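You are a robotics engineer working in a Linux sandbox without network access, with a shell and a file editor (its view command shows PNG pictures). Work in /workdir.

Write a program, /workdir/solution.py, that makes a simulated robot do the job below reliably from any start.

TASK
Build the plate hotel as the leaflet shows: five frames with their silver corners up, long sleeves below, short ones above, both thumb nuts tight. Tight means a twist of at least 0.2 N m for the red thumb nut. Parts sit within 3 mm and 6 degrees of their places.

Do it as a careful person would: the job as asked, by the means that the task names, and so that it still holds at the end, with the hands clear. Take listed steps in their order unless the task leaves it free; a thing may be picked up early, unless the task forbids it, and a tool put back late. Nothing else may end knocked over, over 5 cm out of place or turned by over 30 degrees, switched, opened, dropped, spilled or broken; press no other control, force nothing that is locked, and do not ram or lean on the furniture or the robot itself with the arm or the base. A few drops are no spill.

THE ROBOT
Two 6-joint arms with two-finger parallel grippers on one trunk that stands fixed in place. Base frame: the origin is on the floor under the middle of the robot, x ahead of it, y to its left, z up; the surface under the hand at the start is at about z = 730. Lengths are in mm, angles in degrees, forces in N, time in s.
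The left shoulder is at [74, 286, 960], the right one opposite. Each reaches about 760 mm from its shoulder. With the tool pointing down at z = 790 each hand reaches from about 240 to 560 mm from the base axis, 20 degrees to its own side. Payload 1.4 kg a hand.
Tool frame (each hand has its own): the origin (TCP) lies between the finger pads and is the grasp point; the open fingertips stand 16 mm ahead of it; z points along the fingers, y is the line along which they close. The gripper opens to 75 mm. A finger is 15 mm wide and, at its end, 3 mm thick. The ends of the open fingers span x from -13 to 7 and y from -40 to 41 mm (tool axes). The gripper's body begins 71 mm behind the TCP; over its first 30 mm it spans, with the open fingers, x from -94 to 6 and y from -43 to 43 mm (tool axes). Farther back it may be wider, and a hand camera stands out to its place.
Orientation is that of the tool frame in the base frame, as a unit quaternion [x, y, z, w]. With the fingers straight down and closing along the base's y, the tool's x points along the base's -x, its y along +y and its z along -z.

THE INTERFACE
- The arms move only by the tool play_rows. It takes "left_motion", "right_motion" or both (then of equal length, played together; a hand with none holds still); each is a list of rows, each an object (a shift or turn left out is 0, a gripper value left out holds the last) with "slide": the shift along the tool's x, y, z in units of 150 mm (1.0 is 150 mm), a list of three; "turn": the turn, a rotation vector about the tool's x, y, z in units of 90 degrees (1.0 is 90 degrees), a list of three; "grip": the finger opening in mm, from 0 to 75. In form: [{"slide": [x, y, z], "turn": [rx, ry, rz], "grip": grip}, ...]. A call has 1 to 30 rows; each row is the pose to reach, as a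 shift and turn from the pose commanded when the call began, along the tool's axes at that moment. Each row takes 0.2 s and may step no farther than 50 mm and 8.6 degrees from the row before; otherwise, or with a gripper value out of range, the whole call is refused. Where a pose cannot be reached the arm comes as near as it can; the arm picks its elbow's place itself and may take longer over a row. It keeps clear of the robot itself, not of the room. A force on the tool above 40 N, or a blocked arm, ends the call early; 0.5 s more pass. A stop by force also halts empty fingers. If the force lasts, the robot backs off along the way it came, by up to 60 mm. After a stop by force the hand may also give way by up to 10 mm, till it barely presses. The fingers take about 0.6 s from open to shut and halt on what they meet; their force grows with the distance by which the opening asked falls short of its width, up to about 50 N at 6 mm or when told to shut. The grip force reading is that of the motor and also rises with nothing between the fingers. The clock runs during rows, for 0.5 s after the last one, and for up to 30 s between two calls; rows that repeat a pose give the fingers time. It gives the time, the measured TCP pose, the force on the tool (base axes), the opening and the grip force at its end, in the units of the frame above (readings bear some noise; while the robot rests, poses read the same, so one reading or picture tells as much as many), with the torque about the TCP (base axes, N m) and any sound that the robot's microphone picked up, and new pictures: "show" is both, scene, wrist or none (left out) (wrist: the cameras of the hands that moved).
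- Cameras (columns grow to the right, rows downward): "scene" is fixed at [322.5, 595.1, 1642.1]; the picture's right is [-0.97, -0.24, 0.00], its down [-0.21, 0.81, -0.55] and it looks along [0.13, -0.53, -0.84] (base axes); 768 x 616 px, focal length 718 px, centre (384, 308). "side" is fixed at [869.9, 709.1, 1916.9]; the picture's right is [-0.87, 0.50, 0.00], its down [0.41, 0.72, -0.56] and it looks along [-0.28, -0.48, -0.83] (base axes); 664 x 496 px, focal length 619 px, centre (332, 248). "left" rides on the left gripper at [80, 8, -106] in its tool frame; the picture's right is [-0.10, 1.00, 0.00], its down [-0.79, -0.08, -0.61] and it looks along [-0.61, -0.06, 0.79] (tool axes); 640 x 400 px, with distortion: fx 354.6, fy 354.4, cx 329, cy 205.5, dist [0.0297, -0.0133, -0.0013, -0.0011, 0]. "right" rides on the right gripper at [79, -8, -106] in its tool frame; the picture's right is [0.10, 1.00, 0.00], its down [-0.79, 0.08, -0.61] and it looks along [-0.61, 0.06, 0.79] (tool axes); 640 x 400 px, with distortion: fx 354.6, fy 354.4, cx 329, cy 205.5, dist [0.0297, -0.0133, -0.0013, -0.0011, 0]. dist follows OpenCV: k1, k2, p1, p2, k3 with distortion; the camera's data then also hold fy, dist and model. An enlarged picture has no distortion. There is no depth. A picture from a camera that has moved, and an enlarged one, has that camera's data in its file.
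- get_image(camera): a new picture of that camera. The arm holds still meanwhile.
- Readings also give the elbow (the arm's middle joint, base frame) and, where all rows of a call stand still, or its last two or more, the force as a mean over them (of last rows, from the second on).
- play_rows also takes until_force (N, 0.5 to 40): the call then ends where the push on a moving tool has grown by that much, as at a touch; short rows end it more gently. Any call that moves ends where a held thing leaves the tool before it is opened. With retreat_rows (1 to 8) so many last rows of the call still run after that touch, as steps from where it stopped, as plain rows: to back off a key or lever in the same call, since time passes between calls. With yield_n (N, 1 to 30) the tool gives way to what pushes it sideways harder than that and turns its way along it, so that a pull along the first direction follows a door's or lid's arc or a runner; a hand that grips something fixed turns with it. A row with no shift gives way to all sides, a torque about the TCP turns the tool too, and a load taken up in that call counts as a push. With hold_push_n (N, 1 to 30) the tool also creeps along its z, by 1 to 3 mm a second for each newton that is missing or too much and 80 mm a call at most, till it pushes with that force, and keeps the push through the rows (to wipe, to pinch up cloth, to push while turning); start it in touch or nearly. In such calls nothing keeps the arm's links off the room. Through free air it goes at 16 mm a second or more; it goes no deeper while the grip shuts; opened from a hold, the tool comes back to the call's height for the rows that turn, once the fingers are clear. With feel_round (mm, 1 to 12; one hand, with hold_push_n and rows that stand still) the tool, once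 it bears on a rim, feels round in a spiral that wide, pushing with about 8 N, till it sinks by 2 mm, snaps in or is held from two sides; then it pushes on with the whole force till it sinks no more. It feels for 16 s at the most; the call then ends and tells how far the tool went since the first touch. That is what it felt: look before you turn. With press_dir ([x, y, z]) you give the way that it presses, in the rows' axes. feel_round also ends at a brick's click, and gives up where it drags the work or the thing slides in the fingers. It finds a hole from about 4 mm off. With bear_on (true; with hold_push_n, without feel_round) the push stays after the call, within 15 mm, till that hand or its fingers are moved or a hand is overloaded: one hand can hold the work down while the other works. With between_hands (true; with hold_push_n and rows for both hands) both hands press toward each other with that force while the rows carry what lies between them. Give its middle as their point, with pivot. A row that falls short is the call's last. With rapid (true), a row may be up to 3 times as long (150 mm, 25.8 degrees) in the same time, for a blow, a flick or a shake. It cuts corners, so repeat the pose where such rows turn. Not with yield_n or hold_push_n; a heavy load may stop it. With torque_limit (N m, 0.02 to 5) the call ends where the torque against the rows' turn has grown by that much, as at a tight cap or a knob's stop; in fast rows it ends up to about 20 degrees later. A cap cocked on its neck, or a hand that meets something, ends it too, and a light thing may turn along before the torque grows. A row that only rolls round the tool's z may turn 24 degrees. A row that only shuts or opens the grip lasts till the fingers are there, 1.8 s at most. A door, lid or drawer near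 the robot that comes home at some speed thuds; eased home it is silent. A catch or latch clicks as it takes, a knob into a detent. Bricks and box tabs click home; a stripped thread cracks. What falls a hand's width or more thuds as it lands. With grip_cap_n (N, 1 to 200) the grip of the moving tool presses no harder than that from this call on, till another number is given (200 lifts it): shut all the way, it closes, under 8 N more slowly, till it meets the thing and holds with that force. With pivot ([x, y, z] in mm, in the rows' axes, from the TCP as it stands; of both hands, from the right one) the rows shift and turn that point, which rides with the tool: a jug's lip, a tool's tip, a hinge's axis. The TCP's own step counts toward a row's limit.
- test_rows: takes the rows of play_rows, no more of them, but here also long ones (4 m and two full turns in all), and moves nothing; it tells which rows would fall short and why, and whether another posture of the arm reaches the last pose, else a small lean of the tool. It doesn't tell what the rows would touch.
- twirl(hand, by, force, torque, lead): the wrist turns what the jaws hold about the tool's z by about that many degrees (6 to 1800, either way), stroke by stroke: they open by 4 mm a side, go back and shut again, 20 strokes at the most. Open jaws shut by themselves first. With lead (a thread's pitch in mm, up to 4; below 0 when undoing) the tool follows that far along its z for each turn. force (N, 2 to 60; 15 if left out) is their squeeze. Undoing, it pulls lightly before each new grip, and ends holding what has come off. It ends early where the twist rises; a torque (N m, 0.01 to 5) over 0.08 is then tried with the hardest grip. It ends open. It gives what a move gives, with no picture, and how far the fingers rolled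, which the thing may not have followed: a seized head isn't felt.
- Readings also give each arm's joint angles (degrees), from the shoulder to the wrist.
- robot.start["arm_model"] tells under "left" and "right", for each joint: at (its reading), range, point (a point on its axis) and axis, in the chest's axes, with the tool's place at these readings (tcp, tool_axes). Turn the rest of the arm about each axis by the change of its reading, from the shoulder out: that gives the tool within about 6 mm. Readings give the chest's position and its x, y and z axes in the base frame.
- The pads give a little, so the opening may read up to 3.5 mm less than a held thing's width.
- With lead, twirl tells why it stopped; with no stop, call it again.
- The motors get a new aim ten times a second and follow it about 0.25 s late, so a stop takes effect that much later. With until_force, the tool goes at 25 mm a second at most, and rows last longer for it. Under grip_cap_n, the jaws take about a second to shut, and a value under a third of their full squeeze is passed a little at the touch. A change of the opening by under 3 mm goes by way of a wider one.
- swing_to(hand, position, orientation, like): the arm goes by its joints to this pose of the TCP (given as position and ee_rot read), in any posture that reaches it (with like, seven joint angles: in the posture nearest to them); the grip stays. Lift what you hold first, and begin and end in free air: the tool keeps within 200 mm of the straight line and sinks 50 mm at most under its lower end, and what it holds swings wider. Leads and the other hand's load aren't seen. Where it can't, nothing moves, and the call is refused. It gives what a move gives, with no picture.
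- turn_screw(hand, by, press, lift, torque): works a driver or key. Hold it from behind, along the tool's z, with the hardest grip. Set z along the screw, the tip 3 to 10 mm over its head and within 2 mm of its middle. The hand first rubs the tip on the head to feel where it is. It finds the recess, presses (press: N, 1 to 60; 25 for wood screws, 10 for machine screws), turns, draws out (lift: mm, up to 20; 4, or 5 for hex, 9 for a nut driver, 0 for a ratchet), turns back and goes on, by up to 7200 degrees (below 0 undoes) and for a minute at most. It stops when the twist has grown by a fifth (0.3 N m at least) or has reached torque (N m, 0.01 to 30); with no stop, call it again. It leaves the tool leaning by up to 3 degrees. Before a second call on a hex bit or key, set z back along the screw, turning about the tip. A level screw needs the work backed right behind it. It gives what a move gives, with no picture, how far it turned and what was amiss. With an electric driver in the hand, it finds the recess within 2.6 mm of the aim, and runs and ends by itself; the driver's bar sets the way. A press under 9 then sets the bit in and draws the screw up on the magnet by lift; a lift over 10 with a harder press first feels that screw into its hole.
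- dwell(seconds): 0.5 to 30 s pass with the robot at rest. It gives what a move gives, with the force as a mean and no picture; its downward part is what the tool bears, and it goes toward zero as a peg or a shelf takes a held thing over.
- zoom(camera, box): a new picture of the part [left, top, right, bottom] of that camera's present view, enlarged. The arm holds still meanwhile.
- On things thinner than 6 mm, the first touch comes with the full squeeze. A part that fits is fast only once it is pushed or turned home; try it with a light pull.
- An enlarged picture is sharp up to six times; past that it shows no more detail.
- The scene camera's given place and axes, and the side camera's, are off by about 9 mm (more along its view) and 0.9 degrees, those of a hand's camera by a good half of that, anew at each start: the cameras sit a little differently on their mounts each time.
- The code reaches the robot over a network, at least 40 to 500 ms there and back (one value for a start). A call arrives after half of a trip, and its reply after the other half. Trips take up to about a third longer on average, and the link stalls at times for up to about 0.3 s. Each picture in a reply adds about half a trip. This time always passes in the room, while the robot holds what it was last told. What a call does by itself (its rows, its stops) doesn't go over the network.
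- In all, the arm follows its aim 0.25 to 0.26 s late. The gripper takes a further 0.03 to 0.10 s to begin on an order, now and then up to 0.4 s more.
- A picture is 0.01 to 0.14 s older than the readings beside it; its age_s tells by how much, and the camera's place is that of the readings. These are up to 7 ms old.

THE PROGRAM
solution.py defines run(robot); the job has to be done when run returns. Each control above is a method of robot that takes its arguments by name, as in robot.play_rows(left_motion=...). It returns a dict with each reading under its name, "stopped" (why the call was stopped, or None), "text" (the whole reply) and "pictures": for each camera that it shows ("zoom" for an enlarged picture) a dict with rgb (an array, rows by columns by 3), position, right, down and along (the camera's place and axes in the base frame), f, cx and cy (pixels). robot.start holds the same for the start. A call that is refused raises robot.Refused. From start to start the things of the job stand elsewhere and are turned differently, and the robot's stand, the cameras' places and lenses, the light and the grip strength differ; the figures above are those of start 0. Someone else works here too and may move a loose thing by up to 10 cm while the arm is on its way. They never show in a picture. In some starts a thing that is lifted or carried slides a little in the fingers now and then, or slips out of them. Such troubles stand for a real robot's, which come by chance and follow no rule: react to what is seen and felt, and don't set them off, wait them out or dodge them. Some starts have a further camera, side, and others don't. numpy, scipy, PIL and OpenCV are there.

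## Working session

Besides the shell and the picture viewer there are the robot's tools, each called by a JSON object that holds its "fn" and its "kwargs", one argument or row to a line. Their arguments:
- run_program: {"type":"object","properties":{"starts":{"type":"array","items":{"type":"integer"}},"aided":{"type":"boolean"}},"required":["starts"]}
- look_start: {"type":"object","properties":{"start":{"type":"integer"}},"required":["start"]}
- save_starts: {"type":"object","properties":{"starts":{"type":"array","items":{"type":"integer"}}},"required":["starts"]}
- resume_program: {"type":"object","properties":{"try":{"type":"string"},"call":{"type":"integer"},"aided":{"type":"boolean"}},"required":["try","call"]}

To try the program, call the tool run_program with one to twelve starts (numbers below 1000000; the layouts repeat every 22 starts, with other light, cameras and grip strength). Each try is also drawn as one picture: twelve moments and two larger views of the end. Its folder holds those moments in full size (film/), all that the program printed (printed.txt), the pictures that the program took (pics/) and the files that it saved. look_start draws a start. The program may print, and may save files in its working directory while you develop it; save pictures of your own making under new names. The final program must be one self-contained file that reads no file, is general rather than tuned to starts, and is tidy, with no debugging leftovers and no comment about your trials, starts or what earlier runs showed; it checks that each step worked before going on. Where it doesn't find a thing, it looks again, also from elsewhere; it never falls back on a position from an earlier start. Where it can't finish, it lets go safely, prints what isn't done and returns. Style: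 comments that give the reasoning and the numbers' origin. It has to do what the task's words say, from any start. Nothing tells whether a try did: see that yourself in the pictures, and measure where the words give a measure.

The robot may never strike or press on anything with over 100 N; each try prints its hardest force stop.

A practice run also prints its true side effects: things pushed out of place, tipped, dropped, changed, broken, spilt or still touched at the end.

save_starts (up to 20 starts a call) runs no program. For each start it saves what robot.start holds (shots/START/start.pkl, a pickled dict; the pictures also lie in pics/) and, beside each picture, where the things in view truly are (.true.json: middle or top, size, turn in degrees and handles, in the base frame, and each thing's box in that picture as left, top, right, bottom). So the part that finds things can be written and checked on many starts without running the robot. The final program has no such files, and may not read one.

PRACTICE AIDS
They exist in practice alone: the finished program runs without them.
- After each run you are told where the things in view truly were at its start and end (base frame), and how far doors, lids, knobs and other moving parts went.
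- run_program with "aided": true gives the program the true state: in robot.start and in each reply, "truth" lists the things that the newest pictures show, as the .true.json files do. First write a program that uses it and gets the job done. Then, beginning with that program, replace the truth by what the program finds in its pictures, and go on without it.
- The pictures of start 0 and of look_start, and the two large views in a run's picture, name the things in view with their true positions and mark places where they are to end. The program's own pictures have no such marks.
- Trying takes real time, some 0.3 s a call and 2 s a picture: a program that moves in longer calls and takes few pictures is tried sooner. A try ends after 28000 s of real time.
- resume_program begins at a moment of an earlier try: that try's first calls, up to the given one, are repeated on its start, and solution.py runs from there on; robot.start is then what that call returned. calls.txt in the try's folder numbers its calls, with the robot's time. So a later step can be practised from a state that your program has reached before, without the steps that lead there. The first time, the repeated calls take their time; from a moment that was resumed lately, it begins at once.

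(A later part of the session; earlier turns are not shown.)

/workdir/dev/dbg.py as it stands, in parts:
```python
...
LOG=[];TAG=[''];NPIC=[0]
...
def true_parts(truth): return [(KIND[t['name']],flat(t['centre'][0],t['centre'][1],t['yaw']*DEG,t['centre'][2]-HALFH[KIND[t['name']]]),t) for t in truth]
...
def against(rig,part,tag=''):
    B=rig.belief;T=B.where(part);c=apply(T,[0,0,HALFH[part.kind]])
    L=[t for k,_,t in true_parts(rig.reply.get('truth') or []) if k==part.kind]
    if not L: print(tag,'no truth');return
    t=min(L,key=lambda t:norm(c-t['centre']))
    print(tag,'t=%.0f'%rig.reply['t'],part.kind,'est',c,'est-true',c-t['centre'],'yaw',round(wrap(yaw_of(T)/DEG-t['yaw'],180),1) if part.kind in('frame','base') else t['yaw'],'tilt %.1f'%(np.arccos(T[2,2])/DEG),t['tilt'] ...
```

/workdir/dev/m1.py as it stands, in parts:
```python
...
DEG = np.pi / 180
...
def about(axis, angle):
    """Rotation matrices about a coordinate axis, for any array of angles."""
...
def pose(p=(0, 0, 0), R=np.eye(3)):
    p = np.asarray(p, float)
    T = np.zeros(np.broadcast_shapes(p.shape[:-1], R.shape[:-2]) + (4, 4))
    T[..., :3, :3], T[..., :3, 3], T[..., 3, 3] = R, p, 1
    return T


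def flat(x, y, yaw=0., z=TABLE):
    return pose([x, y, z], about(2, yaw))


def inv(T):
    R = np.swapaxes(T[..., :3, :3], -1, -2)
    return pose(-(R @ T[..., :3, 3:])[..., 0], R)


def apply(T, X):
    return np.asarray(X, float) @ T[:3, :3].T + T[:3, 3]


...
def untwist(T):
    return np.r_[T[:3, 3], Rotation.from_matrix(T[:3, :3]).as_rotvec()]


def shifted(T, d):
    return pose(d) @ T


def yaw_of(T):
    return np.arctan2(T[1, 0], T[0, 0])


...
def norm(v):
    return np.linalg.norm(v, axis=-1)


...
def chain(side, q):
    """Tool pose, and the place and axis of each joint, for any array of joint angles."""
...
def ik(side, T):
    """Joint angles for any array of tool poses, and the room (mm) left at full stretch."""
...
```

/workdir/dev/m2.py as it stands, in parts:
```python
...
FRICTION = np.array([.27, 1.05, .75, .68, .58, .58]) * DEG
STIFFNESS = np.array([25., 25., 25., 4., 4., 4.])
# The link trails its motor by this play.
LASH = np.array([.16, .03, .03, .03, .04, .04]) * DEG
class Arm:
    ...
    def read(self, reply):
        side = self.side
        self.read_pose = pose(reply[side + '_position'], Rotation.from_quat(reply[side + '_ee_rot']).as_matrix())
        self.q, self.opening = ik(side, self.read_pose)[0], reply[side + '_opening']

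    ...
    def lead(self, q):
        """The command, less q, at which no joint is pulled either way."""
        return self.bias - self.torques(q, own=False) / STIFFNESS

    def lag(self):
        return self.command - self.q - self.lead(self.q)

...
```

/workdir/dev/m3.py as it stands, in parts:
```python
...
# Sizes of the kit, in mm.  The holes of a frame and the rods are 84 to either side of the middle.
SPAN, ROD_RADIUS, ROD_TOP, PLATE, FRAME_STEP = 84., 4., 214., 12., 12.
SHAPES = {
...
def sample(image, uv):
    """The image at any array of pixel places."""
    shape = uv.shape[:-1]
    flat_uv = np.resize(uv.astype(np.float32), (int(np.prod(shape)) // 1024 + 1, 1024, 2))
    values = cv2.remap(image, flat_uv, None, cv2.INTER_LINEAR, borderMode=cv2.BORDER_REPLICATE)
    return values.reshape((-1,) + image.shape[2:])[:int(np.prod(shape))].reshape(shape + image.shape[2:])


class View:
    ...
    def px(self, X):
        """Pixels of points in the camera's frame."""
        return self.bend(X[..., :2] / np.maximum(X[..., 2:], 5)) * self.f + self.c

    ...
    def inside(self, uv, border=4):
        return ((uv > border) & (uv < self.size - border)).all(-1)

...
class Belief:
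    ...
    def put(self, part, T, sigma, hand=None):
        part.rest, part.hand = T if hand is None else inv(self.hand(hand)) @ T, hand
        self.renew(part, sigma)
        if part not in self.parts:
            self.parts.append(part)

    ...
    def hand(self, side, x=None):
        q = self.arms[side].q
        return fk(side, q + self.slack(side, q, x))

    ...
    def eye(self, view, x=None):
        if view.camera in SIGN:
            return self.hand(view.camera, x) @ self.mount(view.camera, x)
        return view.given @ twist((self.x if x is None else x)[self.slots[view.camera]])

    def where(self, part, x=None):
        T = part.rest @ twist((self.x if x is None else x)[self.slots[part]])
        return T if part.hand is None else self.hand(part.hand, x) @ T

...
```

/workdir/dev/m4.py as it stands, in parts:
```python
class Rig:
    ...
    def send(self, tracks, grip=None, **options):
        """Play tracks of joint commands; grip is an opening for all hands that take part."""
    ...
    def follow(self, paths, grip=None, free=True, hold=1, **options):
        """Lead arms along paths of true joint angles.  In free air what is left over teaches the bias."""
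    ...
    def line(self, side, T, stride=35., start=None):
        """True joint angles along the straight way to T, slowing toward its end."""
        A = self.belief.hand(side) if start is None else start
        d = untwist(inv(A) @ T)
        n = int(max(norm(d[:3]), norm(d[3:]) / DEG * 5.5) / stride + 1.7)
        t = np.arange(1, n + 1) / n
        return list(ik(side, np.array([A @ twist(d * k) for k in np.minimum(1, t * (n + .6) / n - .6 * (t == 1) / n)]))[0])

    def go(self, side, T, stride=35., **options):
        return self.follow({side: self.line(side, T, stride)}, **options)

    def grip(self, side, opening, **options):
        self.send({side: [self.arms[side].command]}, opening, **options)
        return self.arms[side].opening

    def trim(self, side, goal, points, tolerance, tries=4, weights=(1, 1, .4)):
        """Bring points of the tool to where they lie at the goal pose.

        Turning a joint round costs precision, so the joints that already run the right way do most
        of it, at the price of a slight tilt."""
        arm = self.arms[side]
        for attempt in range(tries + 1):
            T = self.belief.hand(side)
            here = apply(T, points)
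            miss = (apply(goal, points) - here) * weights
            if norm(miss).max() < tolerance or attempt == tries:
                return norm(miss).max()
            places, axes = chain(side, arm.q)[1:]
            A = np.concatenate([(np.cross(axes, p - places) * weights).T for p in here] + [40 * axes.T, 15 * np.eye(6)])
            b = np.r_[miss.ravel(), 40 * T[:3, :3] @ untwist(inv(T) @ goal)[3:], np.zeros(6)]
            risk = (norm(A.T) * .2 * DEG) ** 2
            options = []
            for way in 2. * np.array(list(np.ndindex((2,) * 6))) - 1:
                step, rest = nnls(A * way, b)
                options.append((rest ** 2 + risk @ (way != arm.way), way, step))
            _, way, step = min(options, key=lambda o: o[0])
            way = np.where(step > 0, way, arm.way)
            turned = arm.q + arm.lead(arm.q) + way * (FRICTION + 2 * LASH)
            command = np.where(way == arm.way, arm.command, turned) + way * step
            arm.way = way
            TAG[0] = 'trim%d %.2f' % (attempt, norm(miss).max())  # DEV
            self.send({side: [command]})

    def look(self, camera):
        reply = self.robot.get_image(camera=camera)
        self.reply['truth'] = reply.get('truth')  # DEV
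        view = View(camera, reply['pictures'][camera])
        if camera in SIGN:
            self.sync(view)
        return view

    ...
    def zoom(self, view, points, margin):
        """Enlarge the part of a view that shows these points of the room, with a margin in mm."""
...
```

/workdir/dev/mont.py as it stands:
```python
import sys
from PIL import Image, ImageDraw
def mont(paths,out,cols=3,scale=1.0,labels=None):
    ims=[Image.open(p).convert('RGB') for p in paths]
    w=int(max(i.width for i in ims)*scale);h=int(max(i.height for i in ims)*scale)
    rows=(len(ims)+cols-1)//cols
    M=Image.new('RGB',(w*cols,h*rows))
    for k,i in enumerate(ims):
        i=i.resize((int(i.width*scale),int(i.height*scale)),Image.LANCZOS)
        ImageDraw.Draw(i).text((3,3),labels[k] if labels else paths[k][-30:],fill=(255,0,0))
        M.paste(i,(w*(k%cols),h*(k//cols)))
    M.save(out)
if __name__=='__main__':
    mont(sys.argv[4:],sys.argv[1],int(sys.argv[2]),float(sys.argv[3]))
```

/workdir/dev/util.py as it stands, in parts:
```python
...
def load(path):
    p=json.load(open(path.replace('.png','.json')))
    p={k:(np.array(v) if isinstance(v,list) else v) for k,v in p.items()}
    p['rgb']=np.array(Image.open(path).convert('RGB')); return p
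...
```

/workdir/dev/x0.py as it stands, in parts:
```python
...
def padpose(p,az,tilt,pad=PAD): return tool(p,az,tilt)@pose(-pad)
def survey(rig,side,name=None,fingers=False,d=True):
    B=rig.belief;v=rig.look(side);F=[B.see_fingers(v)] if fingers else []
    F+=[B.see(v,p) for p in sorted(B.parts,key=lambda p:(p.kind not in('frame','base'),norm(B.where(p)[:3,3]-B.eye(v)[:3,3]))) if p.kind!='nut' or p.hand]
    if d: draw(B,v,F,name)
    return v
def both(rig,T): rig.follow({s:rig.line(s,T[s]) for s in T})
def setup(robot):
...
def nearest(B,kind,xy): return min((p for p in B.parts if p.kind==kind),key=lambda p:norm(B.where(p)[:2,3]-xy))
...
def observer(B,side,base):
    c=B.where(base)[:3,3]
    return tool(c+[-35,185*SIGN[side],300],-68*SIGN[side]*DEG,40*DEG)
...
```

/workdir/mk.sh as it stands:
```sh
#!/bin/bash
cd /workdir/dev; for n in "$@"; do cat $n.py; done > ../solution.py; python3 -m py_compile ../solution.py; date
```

View /tmp/m.png

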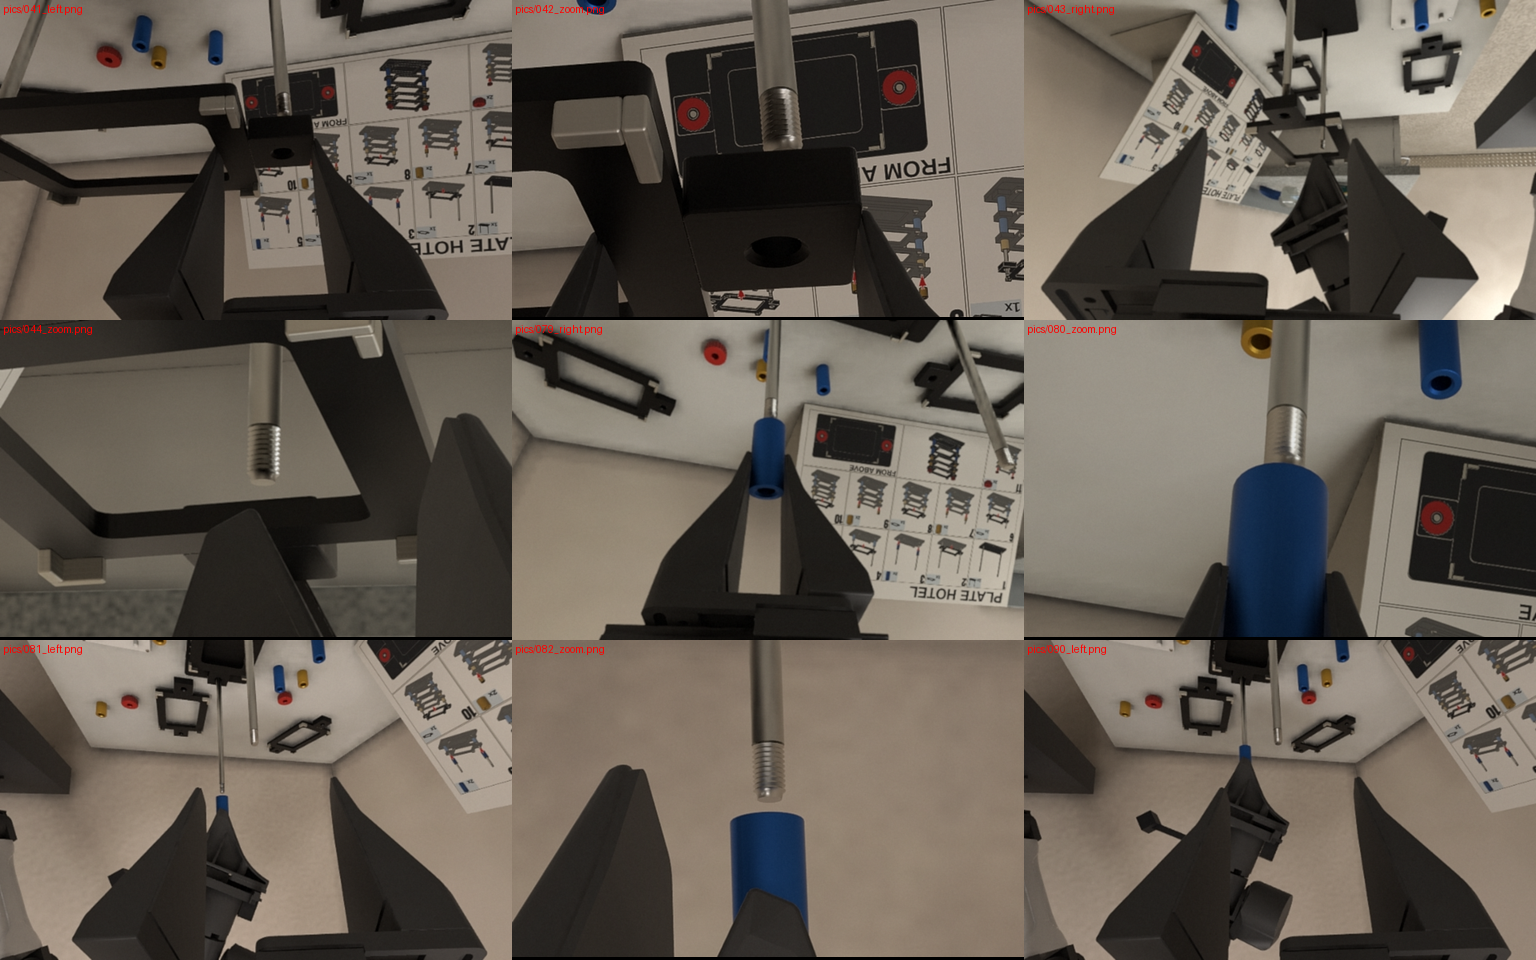

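```bash
cd /workdir; cat > dev/lay.py <<'E'
import json,sys,pickle,numpy as np
def layout(n):
    L={}
    import glob
    for f in glob.glob('/workdir/shots/%d/pics/*.true.json'%n)+glob.glob('/workdir/shots/%d/pics/*.true.json'%(n+22)):
        j=json.load(open(f))
        for t in (j if isinstance(j,list) else j.get('things') or j.get('truth')):
            L.setdefault((t['name'],tuple(np.round(np.array(t['centre'])/8))),t)
    out=[]
    for t in L.values():
        if not any(u['name']==t['name'] and np.linalg.norm(np.subtract(u['centre'],t['centre']))<6 for u in out): out.append(t)
    return sorted(out,key=lambda t:t['name'])
if __name__=='__main__':
    for n in map(int,sys.argv[1:]):
        print(n,'; '.join('%s %d,%d,%d y%d%s'%(t['name'].split()[0 if 'sleeve' in t['name'] else -1],*t['centre'],t['yaw'],' T%d'%t['tilt'] if t['tilt']>1 else '') for t in layout(n)))
E
python3 dev/lay.py $(seq 0 21); cat shots/0/pics/000_scene.true.json | head -c 900
```

```text
0 base 638,54,837 y76; long 474,42,739 y89 T90; long 417,16,756 y-110; long 387,-194,750 y87; long 534,-347,750 y-47; frame 684,301,739 y-90; frame 721,-195,739 y27; frame 526,324,739 y-70; frame 490,-168,739 y85; frame 383,280,739 y-90; nut 440,-314,738 y-56; nut 381,-139,738 y159; short 297,244,742 y-33; short 350,-211,742 y166; short 325,42,742 y-148; short 327,-4,742 y162
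1 base 555,30,837 y-90; long 683,48,750 y-3; long 317,-10,750 y-54; long 480,101,750 y-1; long 474,-49,739 y93 T90; frame 643,346,739 y-103; frame 756,-170,739 y-49; frame 510,301,739 y-88; frame 536,-248,739 y-87; frame 383,263,739 y-81; nut 348,-221,738 y51; nut 437,-244,738 y107; short 436,-129,742 y-41; short 380,97,748 y-30; short 643,100,742 y139; short 326,-99,742 y-60
2 base 523,40,837 y-87; long 416,-181,750 y7; long 388,-136,750 y177; long 677,-5,750 y51; long 370,-182,750 y132; frame 661,323,739 y-94; frame 605,-234,739 y82; frame 533,345,739 y89; frame 427,-317,739 y48; frame 385,305,739 y-115; nut 437,-130,738 y146; nut 301,-4,738 y-161; short 434,-29,748 y52; short 413,51,748 y-85; short 623,124,742 y51; short 678,59,742 y77
3 base 496,-67,837 y-87; long 371,-167,756 y71; long 647,-97,750 y-158; long 417,70,750 y19; long 358,-22,756 y-100; frame 593,267,739 y77; frame 747,-194,739 y-1; frame 456,199,739 y-89; frame 481,-382,739 y174; frame 320,197,739 y-104; nut 472,-225,738 y82; nut 488,-274,738 y-92; short 341,-302,742 y128; short 537,103,742 y-43; short 281,-184,742 y-60; short 287,-286,742 y108
4 base 602,-1,837 y-86; long 751,-75,750 y-103; long 430,-89,756 y31; long 380,93,750 y-137; long 449,-155,750 y46; frame 676,243,739 y-90; frame 757,-284,739 y-18; frame 561,256,739 y-92; frame 565,-283,739 y-94; frame 427,279,739 y-83; nut 509,-457,738 y-170; nut 406,-329,738 y-130; short 457,-275,742 y-122; short 385,-281,742 y-75; short 692,3,742 y121; short 645,-146,742 y-125
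5 base 596,32,837 y-125; long 355,148,750 y-151; long 309,-244,750 y114; long 335,-357,750 y-69; long 445,-89,750 y-171; frame 634,279,739 y-98; frame 682,-233,739 y-100; frame 503,278,739 y-95; frame 536,-202,739 y-85; frame 371,294,739 y-94; nut 356,-83,738 y5; nut 513,-352,738 y70; short 371,-267,742 y-163; short 425,-195,742 y65; short 353,-157,742 y-63; short 331,-14,742 y115
6 base 498,18,837 y-86; long 598,17,750 y104; long 333,-179,750 y-90; long 683,-85,750 y113; long 627,-31,750 y28; frame 585,283,739 y-95; frame 588,-240,739 y84; frame 459,256,739 y-86; frame 442,-282,739 y-99; frame 340,278,739 y-90; nut 364,-125,738 y-30; nut 312,-317,738 y-65; short 418,60,739 y-90 T90; short 276,79,742 y-117; short 275,-135,742 y73; short 348,2,748 y-114
7 base 565,26,837 y-79; long 379,45,756 y-140; long 315,-62,750 y65; long 349,-240,750 y95; long 417,35,756 y134; frame 646,288,739 y-94; frame 775,-189,739 y46; frame 512,277,739 y-95; frame 464,-231,739 y-102; frame 386,244,739 y-88; nut 492,-403,738 y-34; nut 565,-328,738 y-172; short 334,107,742 y-162; short 690,31,742 y-65; short 368,-188,742 y42; short 327,-9,742 y-80
8 base 590,7,837 y94; long 668,141,750 y139; long 454,-171,750 y-14; long 491,25,750 y-36; long 386,160,750 y-164; frame 651,323,739 y-95; frame 768,-211,739 y69; frame 511,299,739 y-94; frame 553,-316,739 y105; frame 381,300,739 y-85; nut 523,147,738 y-63; nut 405,-161,738 y-110; short 325,162,742 y-60; short 354,-249,742 y14; short 398,-101,742 y106; short 450,-123,742 y-36
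9 base 454,6,837 y-90; long 552,-61,750 y6; long 315,80,756 y40; long 582,18,750 y32; long 323,-147,750 y-149; frame 539,243,739 y-85; frame 688,-276,739 y72; frame 405,304,739 y-86; frame 405,-220,739 y-89; frame 278,267,739 y-85; nut 590,-124,738 y159; nut 312,-202,738 y-153; short 367,-21,742 y-81; short 228,103,742 y135; short 259,-235,742 y166; short 597,-61,742 y-68
10 base 568,-3,837 y-91; long 329,-56,750 y-50; long 429,-58,756 y143; long 458,124,750 y139; long 433,-177,750 y117; frame 644,218,739 y-92; frame 663,-245,739 y110; frame 517,269,739 y-86; frame 494,-355,739 y-90; frame 383,230,739 y-90; nut 378,-293,738 y-19; nut 373,-345,738 y13; short 420,30,748 y98; short 484,74,742 y-111; short 552,-191,742 y-93; short 325,-130,742 y-33
11 base 480,-31,837 y-90; long 385,-146,750 y-86; long 625,1,750 y-38; long 275,-153,750 y-122; long 434,104,750 y152; frame 573,227,739 y-87; frame 708,-283,739 y12; frame 457,232,739 y-91; frame 473,-266,739 y-89; frame 335,230,739 y-86; nut 408,-431,738 y26; nut 325,-265,738 y61; short 486,101,742 y138; short 290,102,742 y-95; short 569,42,742 y-68; short 350,-197,742 y43
12 base 583,40,837 y-9; long 676,136,750 y30; long 509,-65,750 y-31; long 559,-127,750 y-130; long 422,-11,756 y-84; frame 627,324,739 y-94; frame 701,-285,739 y64; frame 507,282,739 y-91; frame 428,-338,739 y-138; frame 379,304,739 y96; nut 378,-197,738 y5; nut 358,-114,738 y-126; short 357,169,742 y-96; short 348,-71,739 y102 T90; short 449,-122,742 y6; short 512,-109,742 y-97
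13 base 595,-96,837 y89; long 722,-197,750 y-78; long 327,-176,750 y12; long 326,6,750 y-82; long 403,-232,750 y-59; frame 629,158,739 y-95; frame 713,-353,739 y-153; frame 498,159,739 y-94; frame 485,-343,739 y88; frame 365,212,739 y-91; nut 338,-42,738 y23; nut 402,-292,738 y-168; short 490,11,742 y44; short 344,-399,742 y-114; short 376,-351,742 y156; short 379,75,742 y-67
14 base 598,6,837 y-96; long 434,-141,750 y90; long 341,-114,750 y102; long 472,-100,750 y-168; long 315,-5,750 y-70; frame 653,270,739 y-86; frame 748,-245,739 y138; frame 517,232,739 y-89; frame 535,-237,739 y-77; frame 396,297,739 y-85; nut 464,54,738 y-93 T3; nut 555,-379,738 y-150; short 326,-52,742 y167; short 345,-246,742 y-136; short 422,-316,742 y38; short 310,160,742 y24
15 base 581,67,837 y32; long 406,-247,750 y-3; long 434,42,756 y-53; long 395,117,756 y-37; long 354,-229,750 y-155; frame 627,291,739 y-88; frame 764,-141,739 y-159; frame 507,282,739 y-91; frame 550,-243,739 y-91; frame 382,307,739 y-83; nut 463,-107,738 y-154; nut 459,-251,738 y80; short 324,-142,742 y-130; short 387,-98,742 y146; short 342,-53,742 y35; short 328,-9,742 y146
16 base 582,-12,837 y26; long 419,-101,750 y40; long 683,119,750 y85; long 357,-163,750 y-83; long 335,167,750 y109; frame 658,277,739 y-89; frame 683,-233,739 y-44; frame 501,210,739 y-90; frame 507,-259,739 y-84; frame 381,313,739 y-90; nut 379,-298,738 y124; nut 364,-372,738 y139; short 600,128,742 y8; short 370,-236,742 y-65; short 331,-322,742 y24; short 389,35,748 y-123
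17 base 496,-51,837 y-82; long 366,-84,756 y15; long 476,89,750 y-70; long 353,61,756 y-145; long 620,-73,750 y-3; frame 605,208,739 y-97; frame 689,-226,739 y-13; frame 468,224,739 y-85; frame 476,-356,739 y64; frame 334,243,739 y-94; nut 311,-236,738 y-174; nut 291,-52,738 y144; short 261,-188,742 y176; short 378,-207,742 y84; short 656,42,742 y-83; short 283,-312,742 y84
18 base 464,30,837 y-93; long 379,-116,750 y33; long 599,43,750 y80; long 413,160,750 y-89; long 585,129,750 y173; frame 636,311,739 y-81; frame 666,-283,739 y168; frame 433,353,739 y-92; frame 436,-247,739 y-93; frame 308,313,739 y82; nut 327,-246,738 y-13; nut 351,-182,738 y-15; short 312,170,742 y150; short 540,193,742 y-120; short 280,15,742 y-141; short 327,-139,742 y173
19 base 590,-37,837 y176; long 593,-174,750 y124; long 333,-14,750 y63; long 333,-223,750 y-126; long 323,-181,750 y-91; frame 631,167,739 y-84; frame 745,-332,739 y58; frame 508,216,739 y-91; frame 566,-332,739 y-76; frame 377,165,739 y-99; nut 425,-223,738 y-103; nut 380,-331,738 y-155; short 408,-96,748 y-65; short 688,-163,742 y31; short 335,-103,742 y152; short 399,-422,742 y78
20 base 579,-10,837 y-91; long 689,-20,750 y-44; long 484,79,750 y-178; long 378,-208,750 y-153; long 360,-167,750 y-156; frame 667,232,739 y-90; frame 720,-284,739 y86; frame 543,225,739 y-92; frame 522,-290,739 y-82; frame 393,245,739 y97; nut 406,-286,738 y-170; nut 334,-404,738 y5; short 337,28,742 y-23; short 561,-153,742 y174; short 435,-405,742 y1; short 452,-145,742 y11
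21 base 455,30,837 y-90; long 648,54,750 y-112; long 367,48,750 y77; long 566,25,750 y-27; long 307,49,756 y-53; frame 543,307,739 y-104; frame 592,-205,739 y-16; frame 399,258,739 y-93; frame 412,-252,739 y-88; frame 283,286,739 y-91; nut 317,-94,738 y112; nut 319,-182,738 y19; short 237,58,742 y-155; short 344,127,748 y-70; short 225,-70,742 y-138; short 432,-107,742 y9
{"time_s": 0.0, "things": [{"name": "hotel base", "centre": [638.0, 54.0, 837.0], "size": [204.0, 104.0, 214.0], "yaw": 76.0, "tilt": 0, "foot_top_z": [730.0, 944.0], "box": [218, 165, 347, 365]}, {"name": "plate frame", "centre": [684.0, 301.0, 739.0], "size": [198.0, 94.0, 18.0], "yaw": -90.0, "tilt": 0, "foot_top_z": [730.0, 748.0], "box": [135, 371, 242, 512]}, {"name": "long sleeve", "centre": [474.0, 42.0, 739.0], "size": [18.0, 18.0, 40.0], "yaw": 89.0, "tilt": 90, "foot_top_z": [728.0, 749.0], "box": [376, 306, 405, 324]}, {"name": "long sleeve", "centre": [417.0, 16.0, 756.0], "size": [18.0, 18.0, 40.0], "yaw": -110.0, "tilt": 0, "foot_top_z": [736.0, 776.0], "box": [426, 290, 440, 315]}, {"name": "plate frame", "centre": [721.0, -195.0, 739.0], "size": [198.0, 94.0, 18.0], "yaw": 27.0, "tilt": 0, "foot_top_z": [730.0, 748.0], "box": [229, 143, 346, 199]}, {"name": "long sleeve"
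```

```bash
cd /workdir; python3 - <<'E'
import re
s=open('dev/m2.py').read()
s=s.replace("STIFFNESS = np.array([25., 25., 25., 4., 4., 4.])","STIFFNESS = np.array([80., 80., 80., 10., 10., 10.])")
open('dev/m2.py','w').write(s)
s=open('dev/m3.py').read()
s=s.replace("84., 4., 214., 12., 12.","84., 4., 214., 14., 12.")
open('dev/m3.py','w').write(s)
s=open('dev/m4.py').read()
a=s.index("    def trim(");b=s.index("    def look(")
s=s[:a]+'''    def nudge(self, side, step, rows=1):
        """Turn some joints a little.  The others get a command in the middle of their friction, and so stay."""
        arm, way = self.arms[side], np.sign(step)
        first = arm.q + arm.lead(arm.q) + way * (FRICTION + 2 * LASH * (way != arm.way))
        arm.way = np.where(way != 0, way, arm.way)
        return self.send({side: [first + step * (k + 1) / rows for k in range(rows)]})

    def trim(self, side, goal, points, tolerance, tries=4, weights=(1, 1, .4)):
        """Bring points of the tool to where they lie at the goal pose.

        Each joint that moves errs by about 0.15 degrees, so the fewest and lightest joints do it."""
        arm = self.arms[side]
        for attempt in range(tries + 1):
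            T = self.belief.hand(side)
            here = apply(T, points)
            miss = (apply(goal, points) - here) * weights
            turn = T[:3, :3] @ untwist(inv(T) @ goal)[3:]
            print('   trim', (miss / weights).ravel(), turn / DEG)  # DEV
            if norm(miss).max() < tolerance or attempt == tries:
                return norm(miss).max()
            places, axes = chain(side, arm.q)[1:]
            A = np.concatenate([(np.cross(axes, p - places) * weights).T for p in here] + [30 * axes.T])
            b, options = np.r_[miss.ravel(), 30 * turn], []
            for used in np.array(list(np.ndindex((2,) * 6)))[1:]:
                step = used * np.linalg.solve((A * used).T @ (A * used) + 15 ** 2 * np.eye(6), (A * used).T @ b)
                risk = norm(A.T) * used * np.where(np.sign(step) == arm.way, .14, .2) * DEG
                options.append((norm(A @ step - b) ** 2 + risk @ risk, step))
            TAG[0] = 'trim%d %.2f' % (attempt, norm(miss).max())  # DEV
            step, before = min(options, key=lambda o: o[0])[1], arm.q
            self.nudge(side, step)
            print('      step', step / DEG, 'got', (arm.q - before) / DEG)  # DEV

    def sink(self, side, depth, rows=3):
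        """Lower a hand by its shoulder alone: at the height of the rod tips that is straight down."""
        places, axes = chain(side, self.arms[side].q)[1:]
        lever = np.cross(axes[1], self.belief.hand(side)[:3, 3] - places[1])[2]
        return self.nudge(side, np.eye(6)[1] * -depth / lever, rows)

'''+s[b:]
open('dev/m4.py','w').write(s)
E
cat > dev/e9.py <<'E'

def tr(rig,kind,xy,cam='scene'):
    rig.look(cam);L=[t for k,_,t in true_parts(rig.reply['truth']) if k==kind]
    t=min(L,key=lambda t:norm(np.array(t['centre'][:2])-xy)) if L else None
    return t and (t['centre'],t['yaw'],t['tilt'])
def run(robot):
  try:
    rig=setup(robot);B=rig.belief;base=nearest(B,'base',[0,0]);side='right';a=rig.arms[side]
    p=nearest(B,'nut',[312,-202]);tilt=20*DEG
    T=padpose(apply(B.where(p),[0,0,12.5]),20*DEG,tilt)
    rig.go(side,shifted(T,[0,0,200]),grip=45);rig.go(side,shifted(T,[0,0,50]))
    v=survey(rig,side,'hover');rig.zoom(v,[B.where(p)[:3,3]],25)
    t=tr(rig,'nut',[312,-202],side);print(t);B.put(p,flat(*t[0][:2]),[.3]*3+[.001]*3)
    T=padpose(apply(B.where(p),[0,0,12.5]),20*DEG,tilt)
    rig.go(side,shifted(T,[0,0,8]),20);rig.go(side,T,4);rig.trim(side,T,[PAD],1,3,(1,1,1))
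    print('opening',rig.grip(side,0),rig.reply[side+'_gripper_force'])
    G=inv(B.hand(side))@B.where(p);G[1,3]=0
    B.put(p,B.hand(side)@G,[.7,.7,.7,.01,.01,.01],side)
    rig.go(side,shifted(B.hand(side),[0,0,20]),8);rig.go(side,shifted(T,[0,0,250]))
    R=rod(B,base,side);rad=np.arctan2(R[1]+300,R[0]-60)
    at=lambda az,h: pose(R+[0,0,h],about(2,az-20*DEG))@inv(G)
    A=75*DEG
    both(rig,{side:at(rad+A,30),'left':observer(B,'left',base)});rig.go(side,at(rad+A,6),10)
    v=survey(rig,side,'own');rig.zoom(v,[R,R+[0,0,20]],15)
    v=survey(rig,'left','obs');rig.zoom(v,[R,R+[0,0,20]],15);against(rig,p);against(rig,base)
    R=rod(B,base,side);G=inv(B.hand(side))@B.where(p);G=G@pose([0,0,0],about(2,-yaw_of(B.where(p))+rad+A-20*DEG))
    rig.trim(side,at(rad+A,4),[G[:3,3]],.6,5)
    for d in (6,4):
        rig.sink(side,d);print('sunk',B.where(p)[:3,3]-R,a.lag()/DEG)
    v=rig.look('left');rig.zoom(v,[R,R+[0,0,20]],15);against(rig,p)
    h=B.where(p)[2,3]-R[2]
    for k in range(14):
        azs=rad+np.linspace(A,-A,20)[1:]
        TAG[0]='turn'
        rig.follow({side:list(ik(side,np.array([at(z,h-(3 if k<2 else 0)) for z in azs]))[0])},free=False)
        print(k,'t',rig.reply['t'],'turned; pos',B.where(p)[:3,3]-R,'lag',(a.lag()-a.way*FRICTION)/DEG,rig.reply['right_wrist_torque'],rig.reply['text'].split('chest axes')[1][60:])
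        rig.grip(side,42)
        if k<3 or k%3==1:
            print('   ',tr(rig,'nut',R[:2],'left'),[t['centre'] for t in rig.reply['truth'] if 'base' in t['name']])
            if k%3==1: rig.zoom(rig.look('left'),[R,R+[0,0,20]],15)
        h-=1.25*150/360
        TAG[0]='back'
        rig.follow({side:list(ik(side,np.array([at(z,h) for z in rad+np.linspace(-A,A,20)[1:]]))[0])})
        print('   back',B.where(p)[:3,3]-R,rig.grip(side,0))
  finally: pickle.dump(LOG,open('log.pkl','wb'))
E
./mk.sh m1 m2 m3 m4 dbg x0 e9
```

```text
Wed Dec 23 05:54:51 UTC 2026
```

{"fn": "run_program", "kwargs": {
  "starts": [9],
  "aided": true
}}

```text
start 9: the program ran to its end; ended at 230 s after 112 calls; force stops 0; side effects: hotel nut1 is still touched; picture: runs/014_start9/film.png
truly, at the start (base frame, mm): hotel base middle [454.0, 6.0, 837.0], turned -90.0 degrees; plate frame middle [539.0, 243.0, 739.0], turned -85.0 degrees; long sleeve middle [552.0, -61.0, 750.0], turned 6.0 degrees; long sleeve middle [315.0, 80.0, 756.0], turned 40.0 degrees; plate frame middle [688.0, -276.0, 739.0], turned 72.0 degrees; long sleeve middle [582.0, 18.0, 750.0], turned 32.0 degrees; long sleeve middle [323.0, -147.0, 750.0], turned -149.0 degrees; plate frame middle [405.0, 304.0, 739.0], turned -86.0 degrees; short sleeve middle [367.0, -21.0, 742.0], turned -81.0 degrees; short sleeve middle [228.0, 103.0, 742.0], turned 135.0 degrees; plate frame middle [405.0, -220.0, 739.0], turned -89.0 degrees; short sleeve middle [259.0, -235.0, 742.0], turned 166.0 degrees; short sleeve middle [597.0, -61.0, 742.0], turned -68.0 degrees; plate frame middle [278.0, 267.0, 739.0], turned -85.0 degrees; red thumb nut middle [590.0, -124.0, 738.0], turned 159.0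 degrees; red thumb nut middle [312.0, -202.0, 738.0], turned -153.0 degrees
truly, at the end (base frame, mm): hotel base middle [454.0, 6.0, 837.0], turned -90.0 degrees; plate frame middle [539.0, 243.0, 739.0], turned -85.0 degrees; long sleeve middle [552.0, -61.0, 750.0], turned 6.0 degrees; long sleeve middle [315.0, 80.0, 756.0], turned 40.0 degrees; plate frame middle [688.0, -276.0, 739.0], turned 72.0 degrees; long sleeve middle [582.0, 18.0, 750.0], turned 32.0 degrees; long sleeve middle [323.0, -147.0, 750.0], turned -149.0 degrees; plate frame middle [405.0, 304.0, 739.0], turned -86.0 degrees; short sleeve middle [367.0, -21.0, 742.0], turned -81.0 degrees; short sleeve middle [228.0, 103.0, 742.0], turned 135.0 degrees; plate frame middle [405.0, -220.0, 739.0], turned -89.0 degrees; short sleeve middle [259.0, -235.0, 742.0], turned 166.0 degrees; short sleeve middle [597.0, -61.0, 742.0], turned -68.0 degrees; plate frame middle [278.0, 267.0, 739.0], turned -85.0 degrees; red thumb nut middle [590.0, -124.0, 738.0], turned 159.0 degrees; red thumb nut middle [454.0, -78.0, 940.0], turned -17.0 degrees
 -0.07]
sunk [-2.1  -0.81  0.86] [ 0.01  1.33  0.08 -0.25  0.07  0.07]
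 t=48 nut est [452.78 -78.95 952.79] est-true [ 2.78 -2.95 -1.21] yaw -69.0 tilt 0.9 1
0 t 53.0 turned; pos [-0.31 -1.32 -5.8 ] lag [ 0.53 -1.12  1.26 -0.42  1.06  3.88] [0.28, 0.01, 0.02] 
    ([454.0, -78.0, 947.0], 144.0, 0) [[454.0, 6.0, 837.0]]
   back [-3.52  0.95  0.21] 25.8
1 t 65.9 turned; pos [ 2.97 -3.34  0.8 ] lag [ 0.29 -0.58  1.83 -0.83  0.16  1.92] [-0.01, 0.32, 0.08] 
    ([454.0, -78.0, 946.0], -8.0, 0) [[454.0, 6.0, 837.0]]
   back [ 0.98  2.32 -0.41] 26.0
2 t 79.5 turned; pos [ 2.5  -3.15 -0.29] lag [ 0.35 -0.24  0.43  0.08  0.39  1.31] [-0.01, 0.4, 0.06] 
    ([454.0, -78.0, 946.0], -159.0, 0) [[454.0, 6.0, 837.0]]
   back [-2.33  0.61 -1.11] 25.8
3 t 92.3 turned; pos [ 1.77 -2.48 -1.27] lag [ 0.3  -0.07  0.04  0.26  0.56  1.04] [0.16, 0.04, 0.07] 
   back [-1.    2.56 -1.26] 25.8
4 t 105.0 turned; pos [ 2.89 -3.57 -1.4 ] lag [ 0.27 -0.09  0.13  0.29  0.03  1.1 ] [-0.04, 0.34, 0.06] 
    ([454.0, -78.0, 945.0], -100.0, 0) [[454.0, 6.0, 837.0]]
   back [-0.5   2.28 -2.94] 26.0
5 t 118.7 turned; pos [ 2.38 -3.46 -2.88] lag [ 0.37 -0.04 -0.15  0.42  0.38  1.07] [0.01, 0.4, 0.05] 
   back [-2.14  1.16 -1.98] 25.8
6 t 131.3 turned; pos [ 2.15 -2.82 -2.08] lag [ 0.34 -0.34  0.69 -0.2   0.49  1.06] [0.0, 0.35, 0.03] 
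   back [-1.37  1.46 -3.25] 25.8
7 t 144.0 turned; pos [ 2.49 -3.36 -3.1 ] lag [ 0.28 -0.41  0.66 -0.22  0.16  0.84] [0.04, 0.25, 0.09] 
    ([454.0, -78.0, 943.0], 167.0, 0) [[454.0, 6.0, 837.0]]
   back [-0.82  2.25 -2.91] 26.0
8 t 157.7 turned; pos [ 2.2  -3.69 -2.58] lag [ 0.2   0.18 -0.15  0.36 -0.05  1.2 ] [-0.09, 0.52, 0.03] 
   back [-1.61  1.08 -6.32] 25.8
9 t 170.5 turned; pos [ 1.69 -2.87 -5.87] lag [ 0.38  0.04 -0.49  0.58  0.64  0.83] [0.19, 0.28, 0.06] 
   back [-2.47  2.22 -4.9 ] 25.8
10 t 183.3 turned; pos [ 3.25 -4.03 -4.71] lag [ 0.32 -0.26  0.38  0.05 -0.04  0.76] [-0.04, 0.33, 0.06] 
    ([454.0, -78.0, 941.0], 75.0, 0) [[454.0, 6.0, 837.0]]
   back [-0.11  2.17 -5.  ] 25.9
11 t 196.8 turned; pos [ 2.47 -3.57 -5.1 ] lag [ 0.3  -0.35  0.58 -0.16  0.15  0.97] [-0.08, 0.49, 0.04] 
   back [ 0.32  2.72 -5.23] 25.8
12 t 209.2 turned; pos [ 2.81 -3.86 -5.29] lag [ 0.34 -0.13  0.28  0.12  0.13  1.05] [-0.09, 0.42, 0.04] 
   back [-1.16  1.71 -5.57] 25.9
13 t 221.8 turned; pos [ 2.56 -3.45 -5.98] lag [ 0.26  0.14 -0.26  0.53  0.09  1.11] [-0.04, 0.3, 0.07] 
    ([454.0, -78.0, 940.0], -17.0, 0) [[454.0, 6.0, 837.0]]
   back [-1.25  1.44 -6.75] 25.9
```

```bash
cd /workdir/runs/014_start9; head -40 printed.txt; ls pics | grep png | tr '\n' ' '; python3 ../../dev/mont.py /tmp/m.png 3 0.8 pics/*zoom.png
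```

```text
([312.0, -202.0, 738.0], -153.0, 0)
   trim [ 1.51 -1.03  0.8 ] [-0.09 -0.   -0.31]
      step [ 0.    0.    0.   -0.25  0.49  0.  ] got [-0.02 -0.03 -0.06 -0.19  0.39 -0.12]
   trim [-0.24 -0.56  0.31] [ 0.1   0.37 -0.3 ]
opening 25.9 57.1
 t=39 nut est [452.14 -80.64 957.55] est-true [ 1.14 -1.64 -1.45] yaw -68.0 tilt 0.1 0
 t=39 base est [454.53   5.99 836.98] est-true [ 0.53 -0.01 -0.02] yaw 0.2 tilt 0.0 0
   trim [ 2.64  2.59 -1.62] [ 0.13 -0.03  0.  ]
      step [ 0.    0.26  0.   -0.76 -0.3   0.  ] got [-0.11  0.33 -0.38 -0.42 -0.31  0.05]
   trim [-0.21  0.93 -1.08] [-0.35  0.24  0.12]
      step [ 0.    0.16  0.    0.   -0.28 -0.24] got [-0.08  0.12 -0.19 -0.21 -0.15 -0.19]
   trim [-1.9   0.26 -1.1 ] [-0.62  0.48  0.01]
      step [ 0.    0.    0.39  0.   -0.31  0.  ] got [-0.02 -0.16  0.27  0.   -0.31  0.14]
   trim [-0.5  -0.05 -1.16] [-0.83  0.19  0.13]
      step [0.   0.16 0.   0.   0.   0.35] got [-0.02  0.04  0.1   0.06  0.01  0.36]
   trim [ 0.26  0.47 -0.36] [-0.7  -0.1   0.46]
sunk [-1.26 -0.59  2.46] [-0.03  1.91 -0.54  0.24  0.02 -0.07]
sunk [-2.1  -0.81  0.86] [ 0.01  1.33  0.08 -0.25  0.07  0.07]
 t=48 nut est [452.78 -78.95 952.79] est-true [ 2.78 -2.95 -1.21] yaw -69.0 tilt 0.9 1
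0 t 53.0 turned; pos [-0.31 -1.32 -5.8 ] lag [ 0.53 -1.12  1.26 -0.42  1.06  3.88] [0.28, 0.01, 0.02] 
    ([454.0, -78.0, 947.0], 144.0, 0) [[454.0, 6.0, 837.0]]
   back [-3.52  0.95  0.21] 25.8
1 t 65.9 turned; pos [ 2.97 -3.34  0.8 ] lag [ 0.29 -0.58  1.83 -0.83  0.16  1.92] [-0.01, 0.32, 0.08] 
    ([454.0, -78.0, 946.0], -8.0, 0) [[454.0, 6.0, 837.0]]
   back [ 0.98  2.32 -0.41] 26.0
2 t 79.5 turned; pos [ 2.5  -3.15 -0.29] lag [ 0.35 -0.24  0.43  0.08  0.39  1.31] [-0.01, 0.4, 0.06] 
    ([454.0, -78.0, 946.0], -159.0, 0) [[454.0, 6.0, 837.0]]
   back [-2.33  0.61 -1.11] 25.8
3 t 92.3 turned; pos [ 1.77 -2.48 -1.27] lag [ 0.3  -0.07  0.04  0.26  0.56  1.04] [0.16, 0.04, 0.07] 
   back [-1.    2.56 -1.26] 25.8
4 t 105.0 turned; pos [ 2.89 -3.57 -1.4 ] lag [ 0.27 -0.09  0.13  0.29  0.03  1.1 ] [-0.04, 0.34, 0.06] 
    ([454.0, -78.0, 945.0], -100.0, 0) [[454.0, 6.0, 837.0]]
   back [-0.5   2.28 -2.94] 26.0
5 t 118.7 turned; pos [ 2.38 -3.46 -2.88] lag [ 0.37 -0.04 -0.15  0.42  0.38  1.07] [0.01, 0.4, 0.05] 
   back [-2.14  1.16 -1.98] 25.8
6 t 131.3 turned; pos [ 2.15 -2.82 -2.08] lag [ 0.34 -0.34  0.69 -0.2   0.49  1.06] [0.0, 0.35, 0.03] 
   back [-1.37  1.46 -3.25] 25.8
7 t 144.0 turned; pos [ 2.49 -3.36 -3.1 ] lag [ 0.28 -0.41  0.66 -0.22  0.16  0.84] [0.04, 0.25, 0.09] 
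    ([454.0, -78.0, 943.0], 167.0, 0) [[454.0, 6.0, 837.0]]
   back [-0.82  2.25 -2.91] 26.0
000_left.png 000_right.png 000_scene.png 000_side.png 004_left.png 005_right.png 008_left.png 009_right.png 012_left.png 013_right.png 015_left.png 016_right.png 020_right.png 021_zoom.png 022_right.png 034_right.png 035_zoom.png 036_left.png 037_zoom.png 045_left.png 046_zoom.png 051_left.png 058_left.png 059_left.png 060_zoom.png 067_left.png 080_left.png 081_left.png 082_zoom.png 100_left.png 101_left.png 102_zoom.png 118_left.png 119_left.png 120_zoom.png 136_left.png 137_left.png 138_zoom.png 
```

View /tmp/m.png

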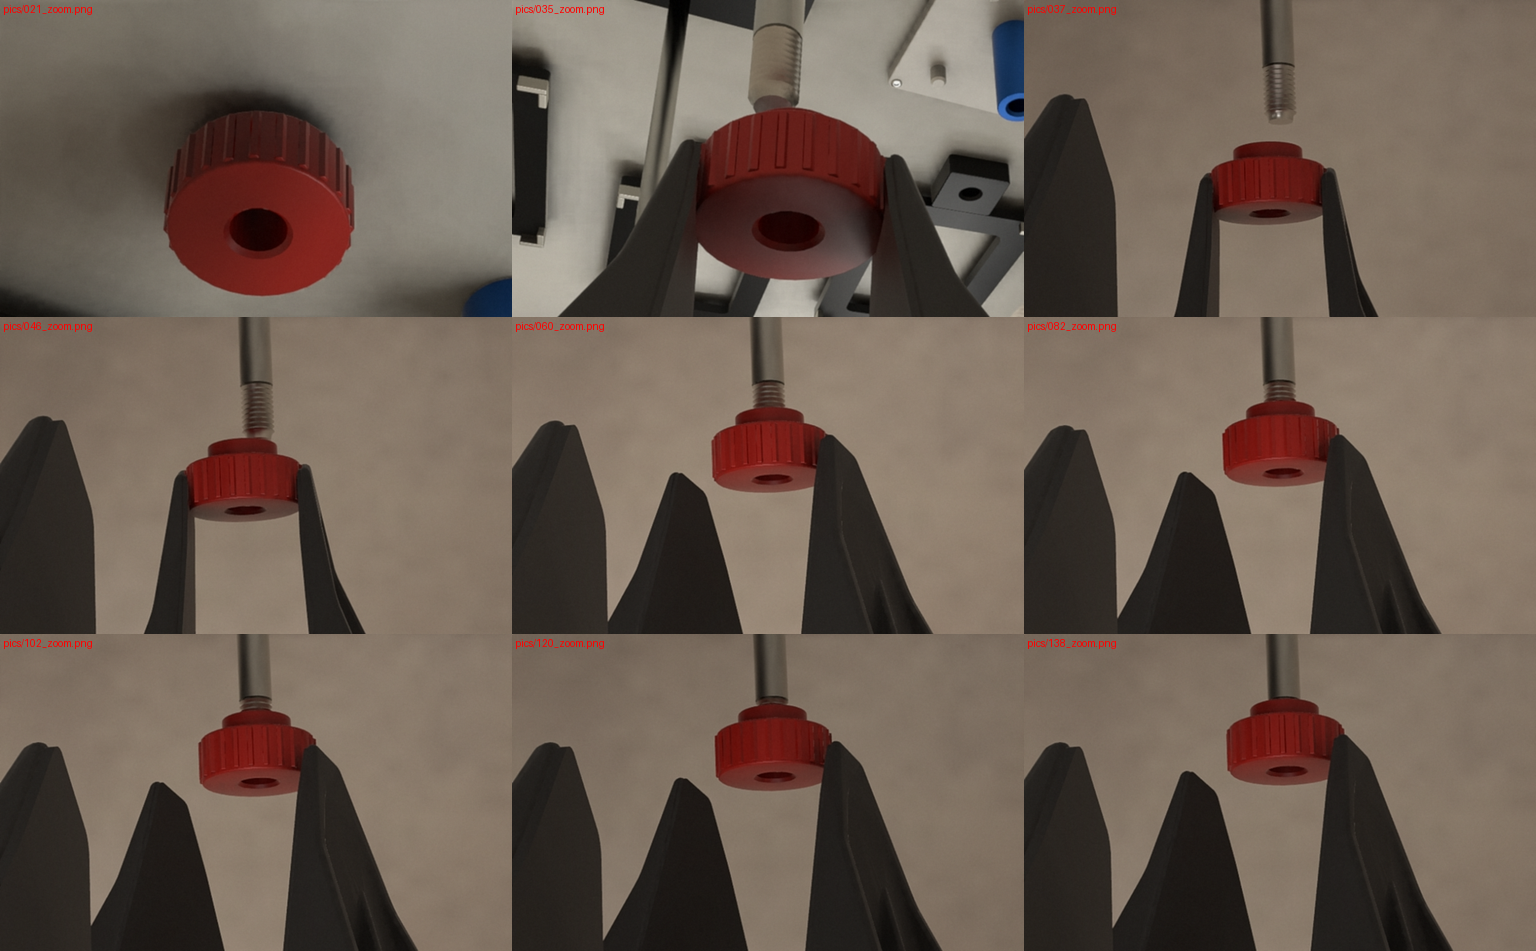

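```bash
cd /workdir
cat > dev/env.py <<'E'
import sys,pickle,json,glob,time
sys.path.insert(0,'/workdir/dev')
def build(*mods):
    g={}
    for m in mods: exec(compile(open('/workdir/dev/%s.py'%m).read(),m+'.py','exec'),g)
    return g
def start(n): return pickle.load(open('/workdir/shots/%d/start.pkl'%n,'rb'))
E
cat > dev/b1.py <<'E'
from env import *
globals().update(build('m1','m2','m3','m4','dbg'))
from PIL import Image
ims=[]
for n in range(22):
    s=start(n);v=View('scene',s['pictures']['scene'])
    X=np.stack(np.meshgrid(np.arange(900,150,-3.),np.arange(560,-640,-3.),indexing='ij'),-1)
    X=np.concatenate([X,X[...,:1]*0+730],-1)
    uv=v.px(apply(inv(v.given),X));im=sample(v.rgb,uv)*v.inside(uv)[...,None]
    im=np.ascontiguousarray(im.astype(np.uint8))
    for y in (-500,0): cv2.line(im,((560-y)//3,0),((560-y)//3,300),(0,255,0),1)
    cv2.putText(im,str(n),(3,15),0,.5,(255,0,0),1);ims.append(im)
ims+=[0*im]*2
Image.fromarray(np.vstack([np.hstack(ims[i:i+4]) for i in range(0,24,4)])).save('/tmp/m.png')
E
cd dev; python3 b1.py
```

```text
(no output)
```

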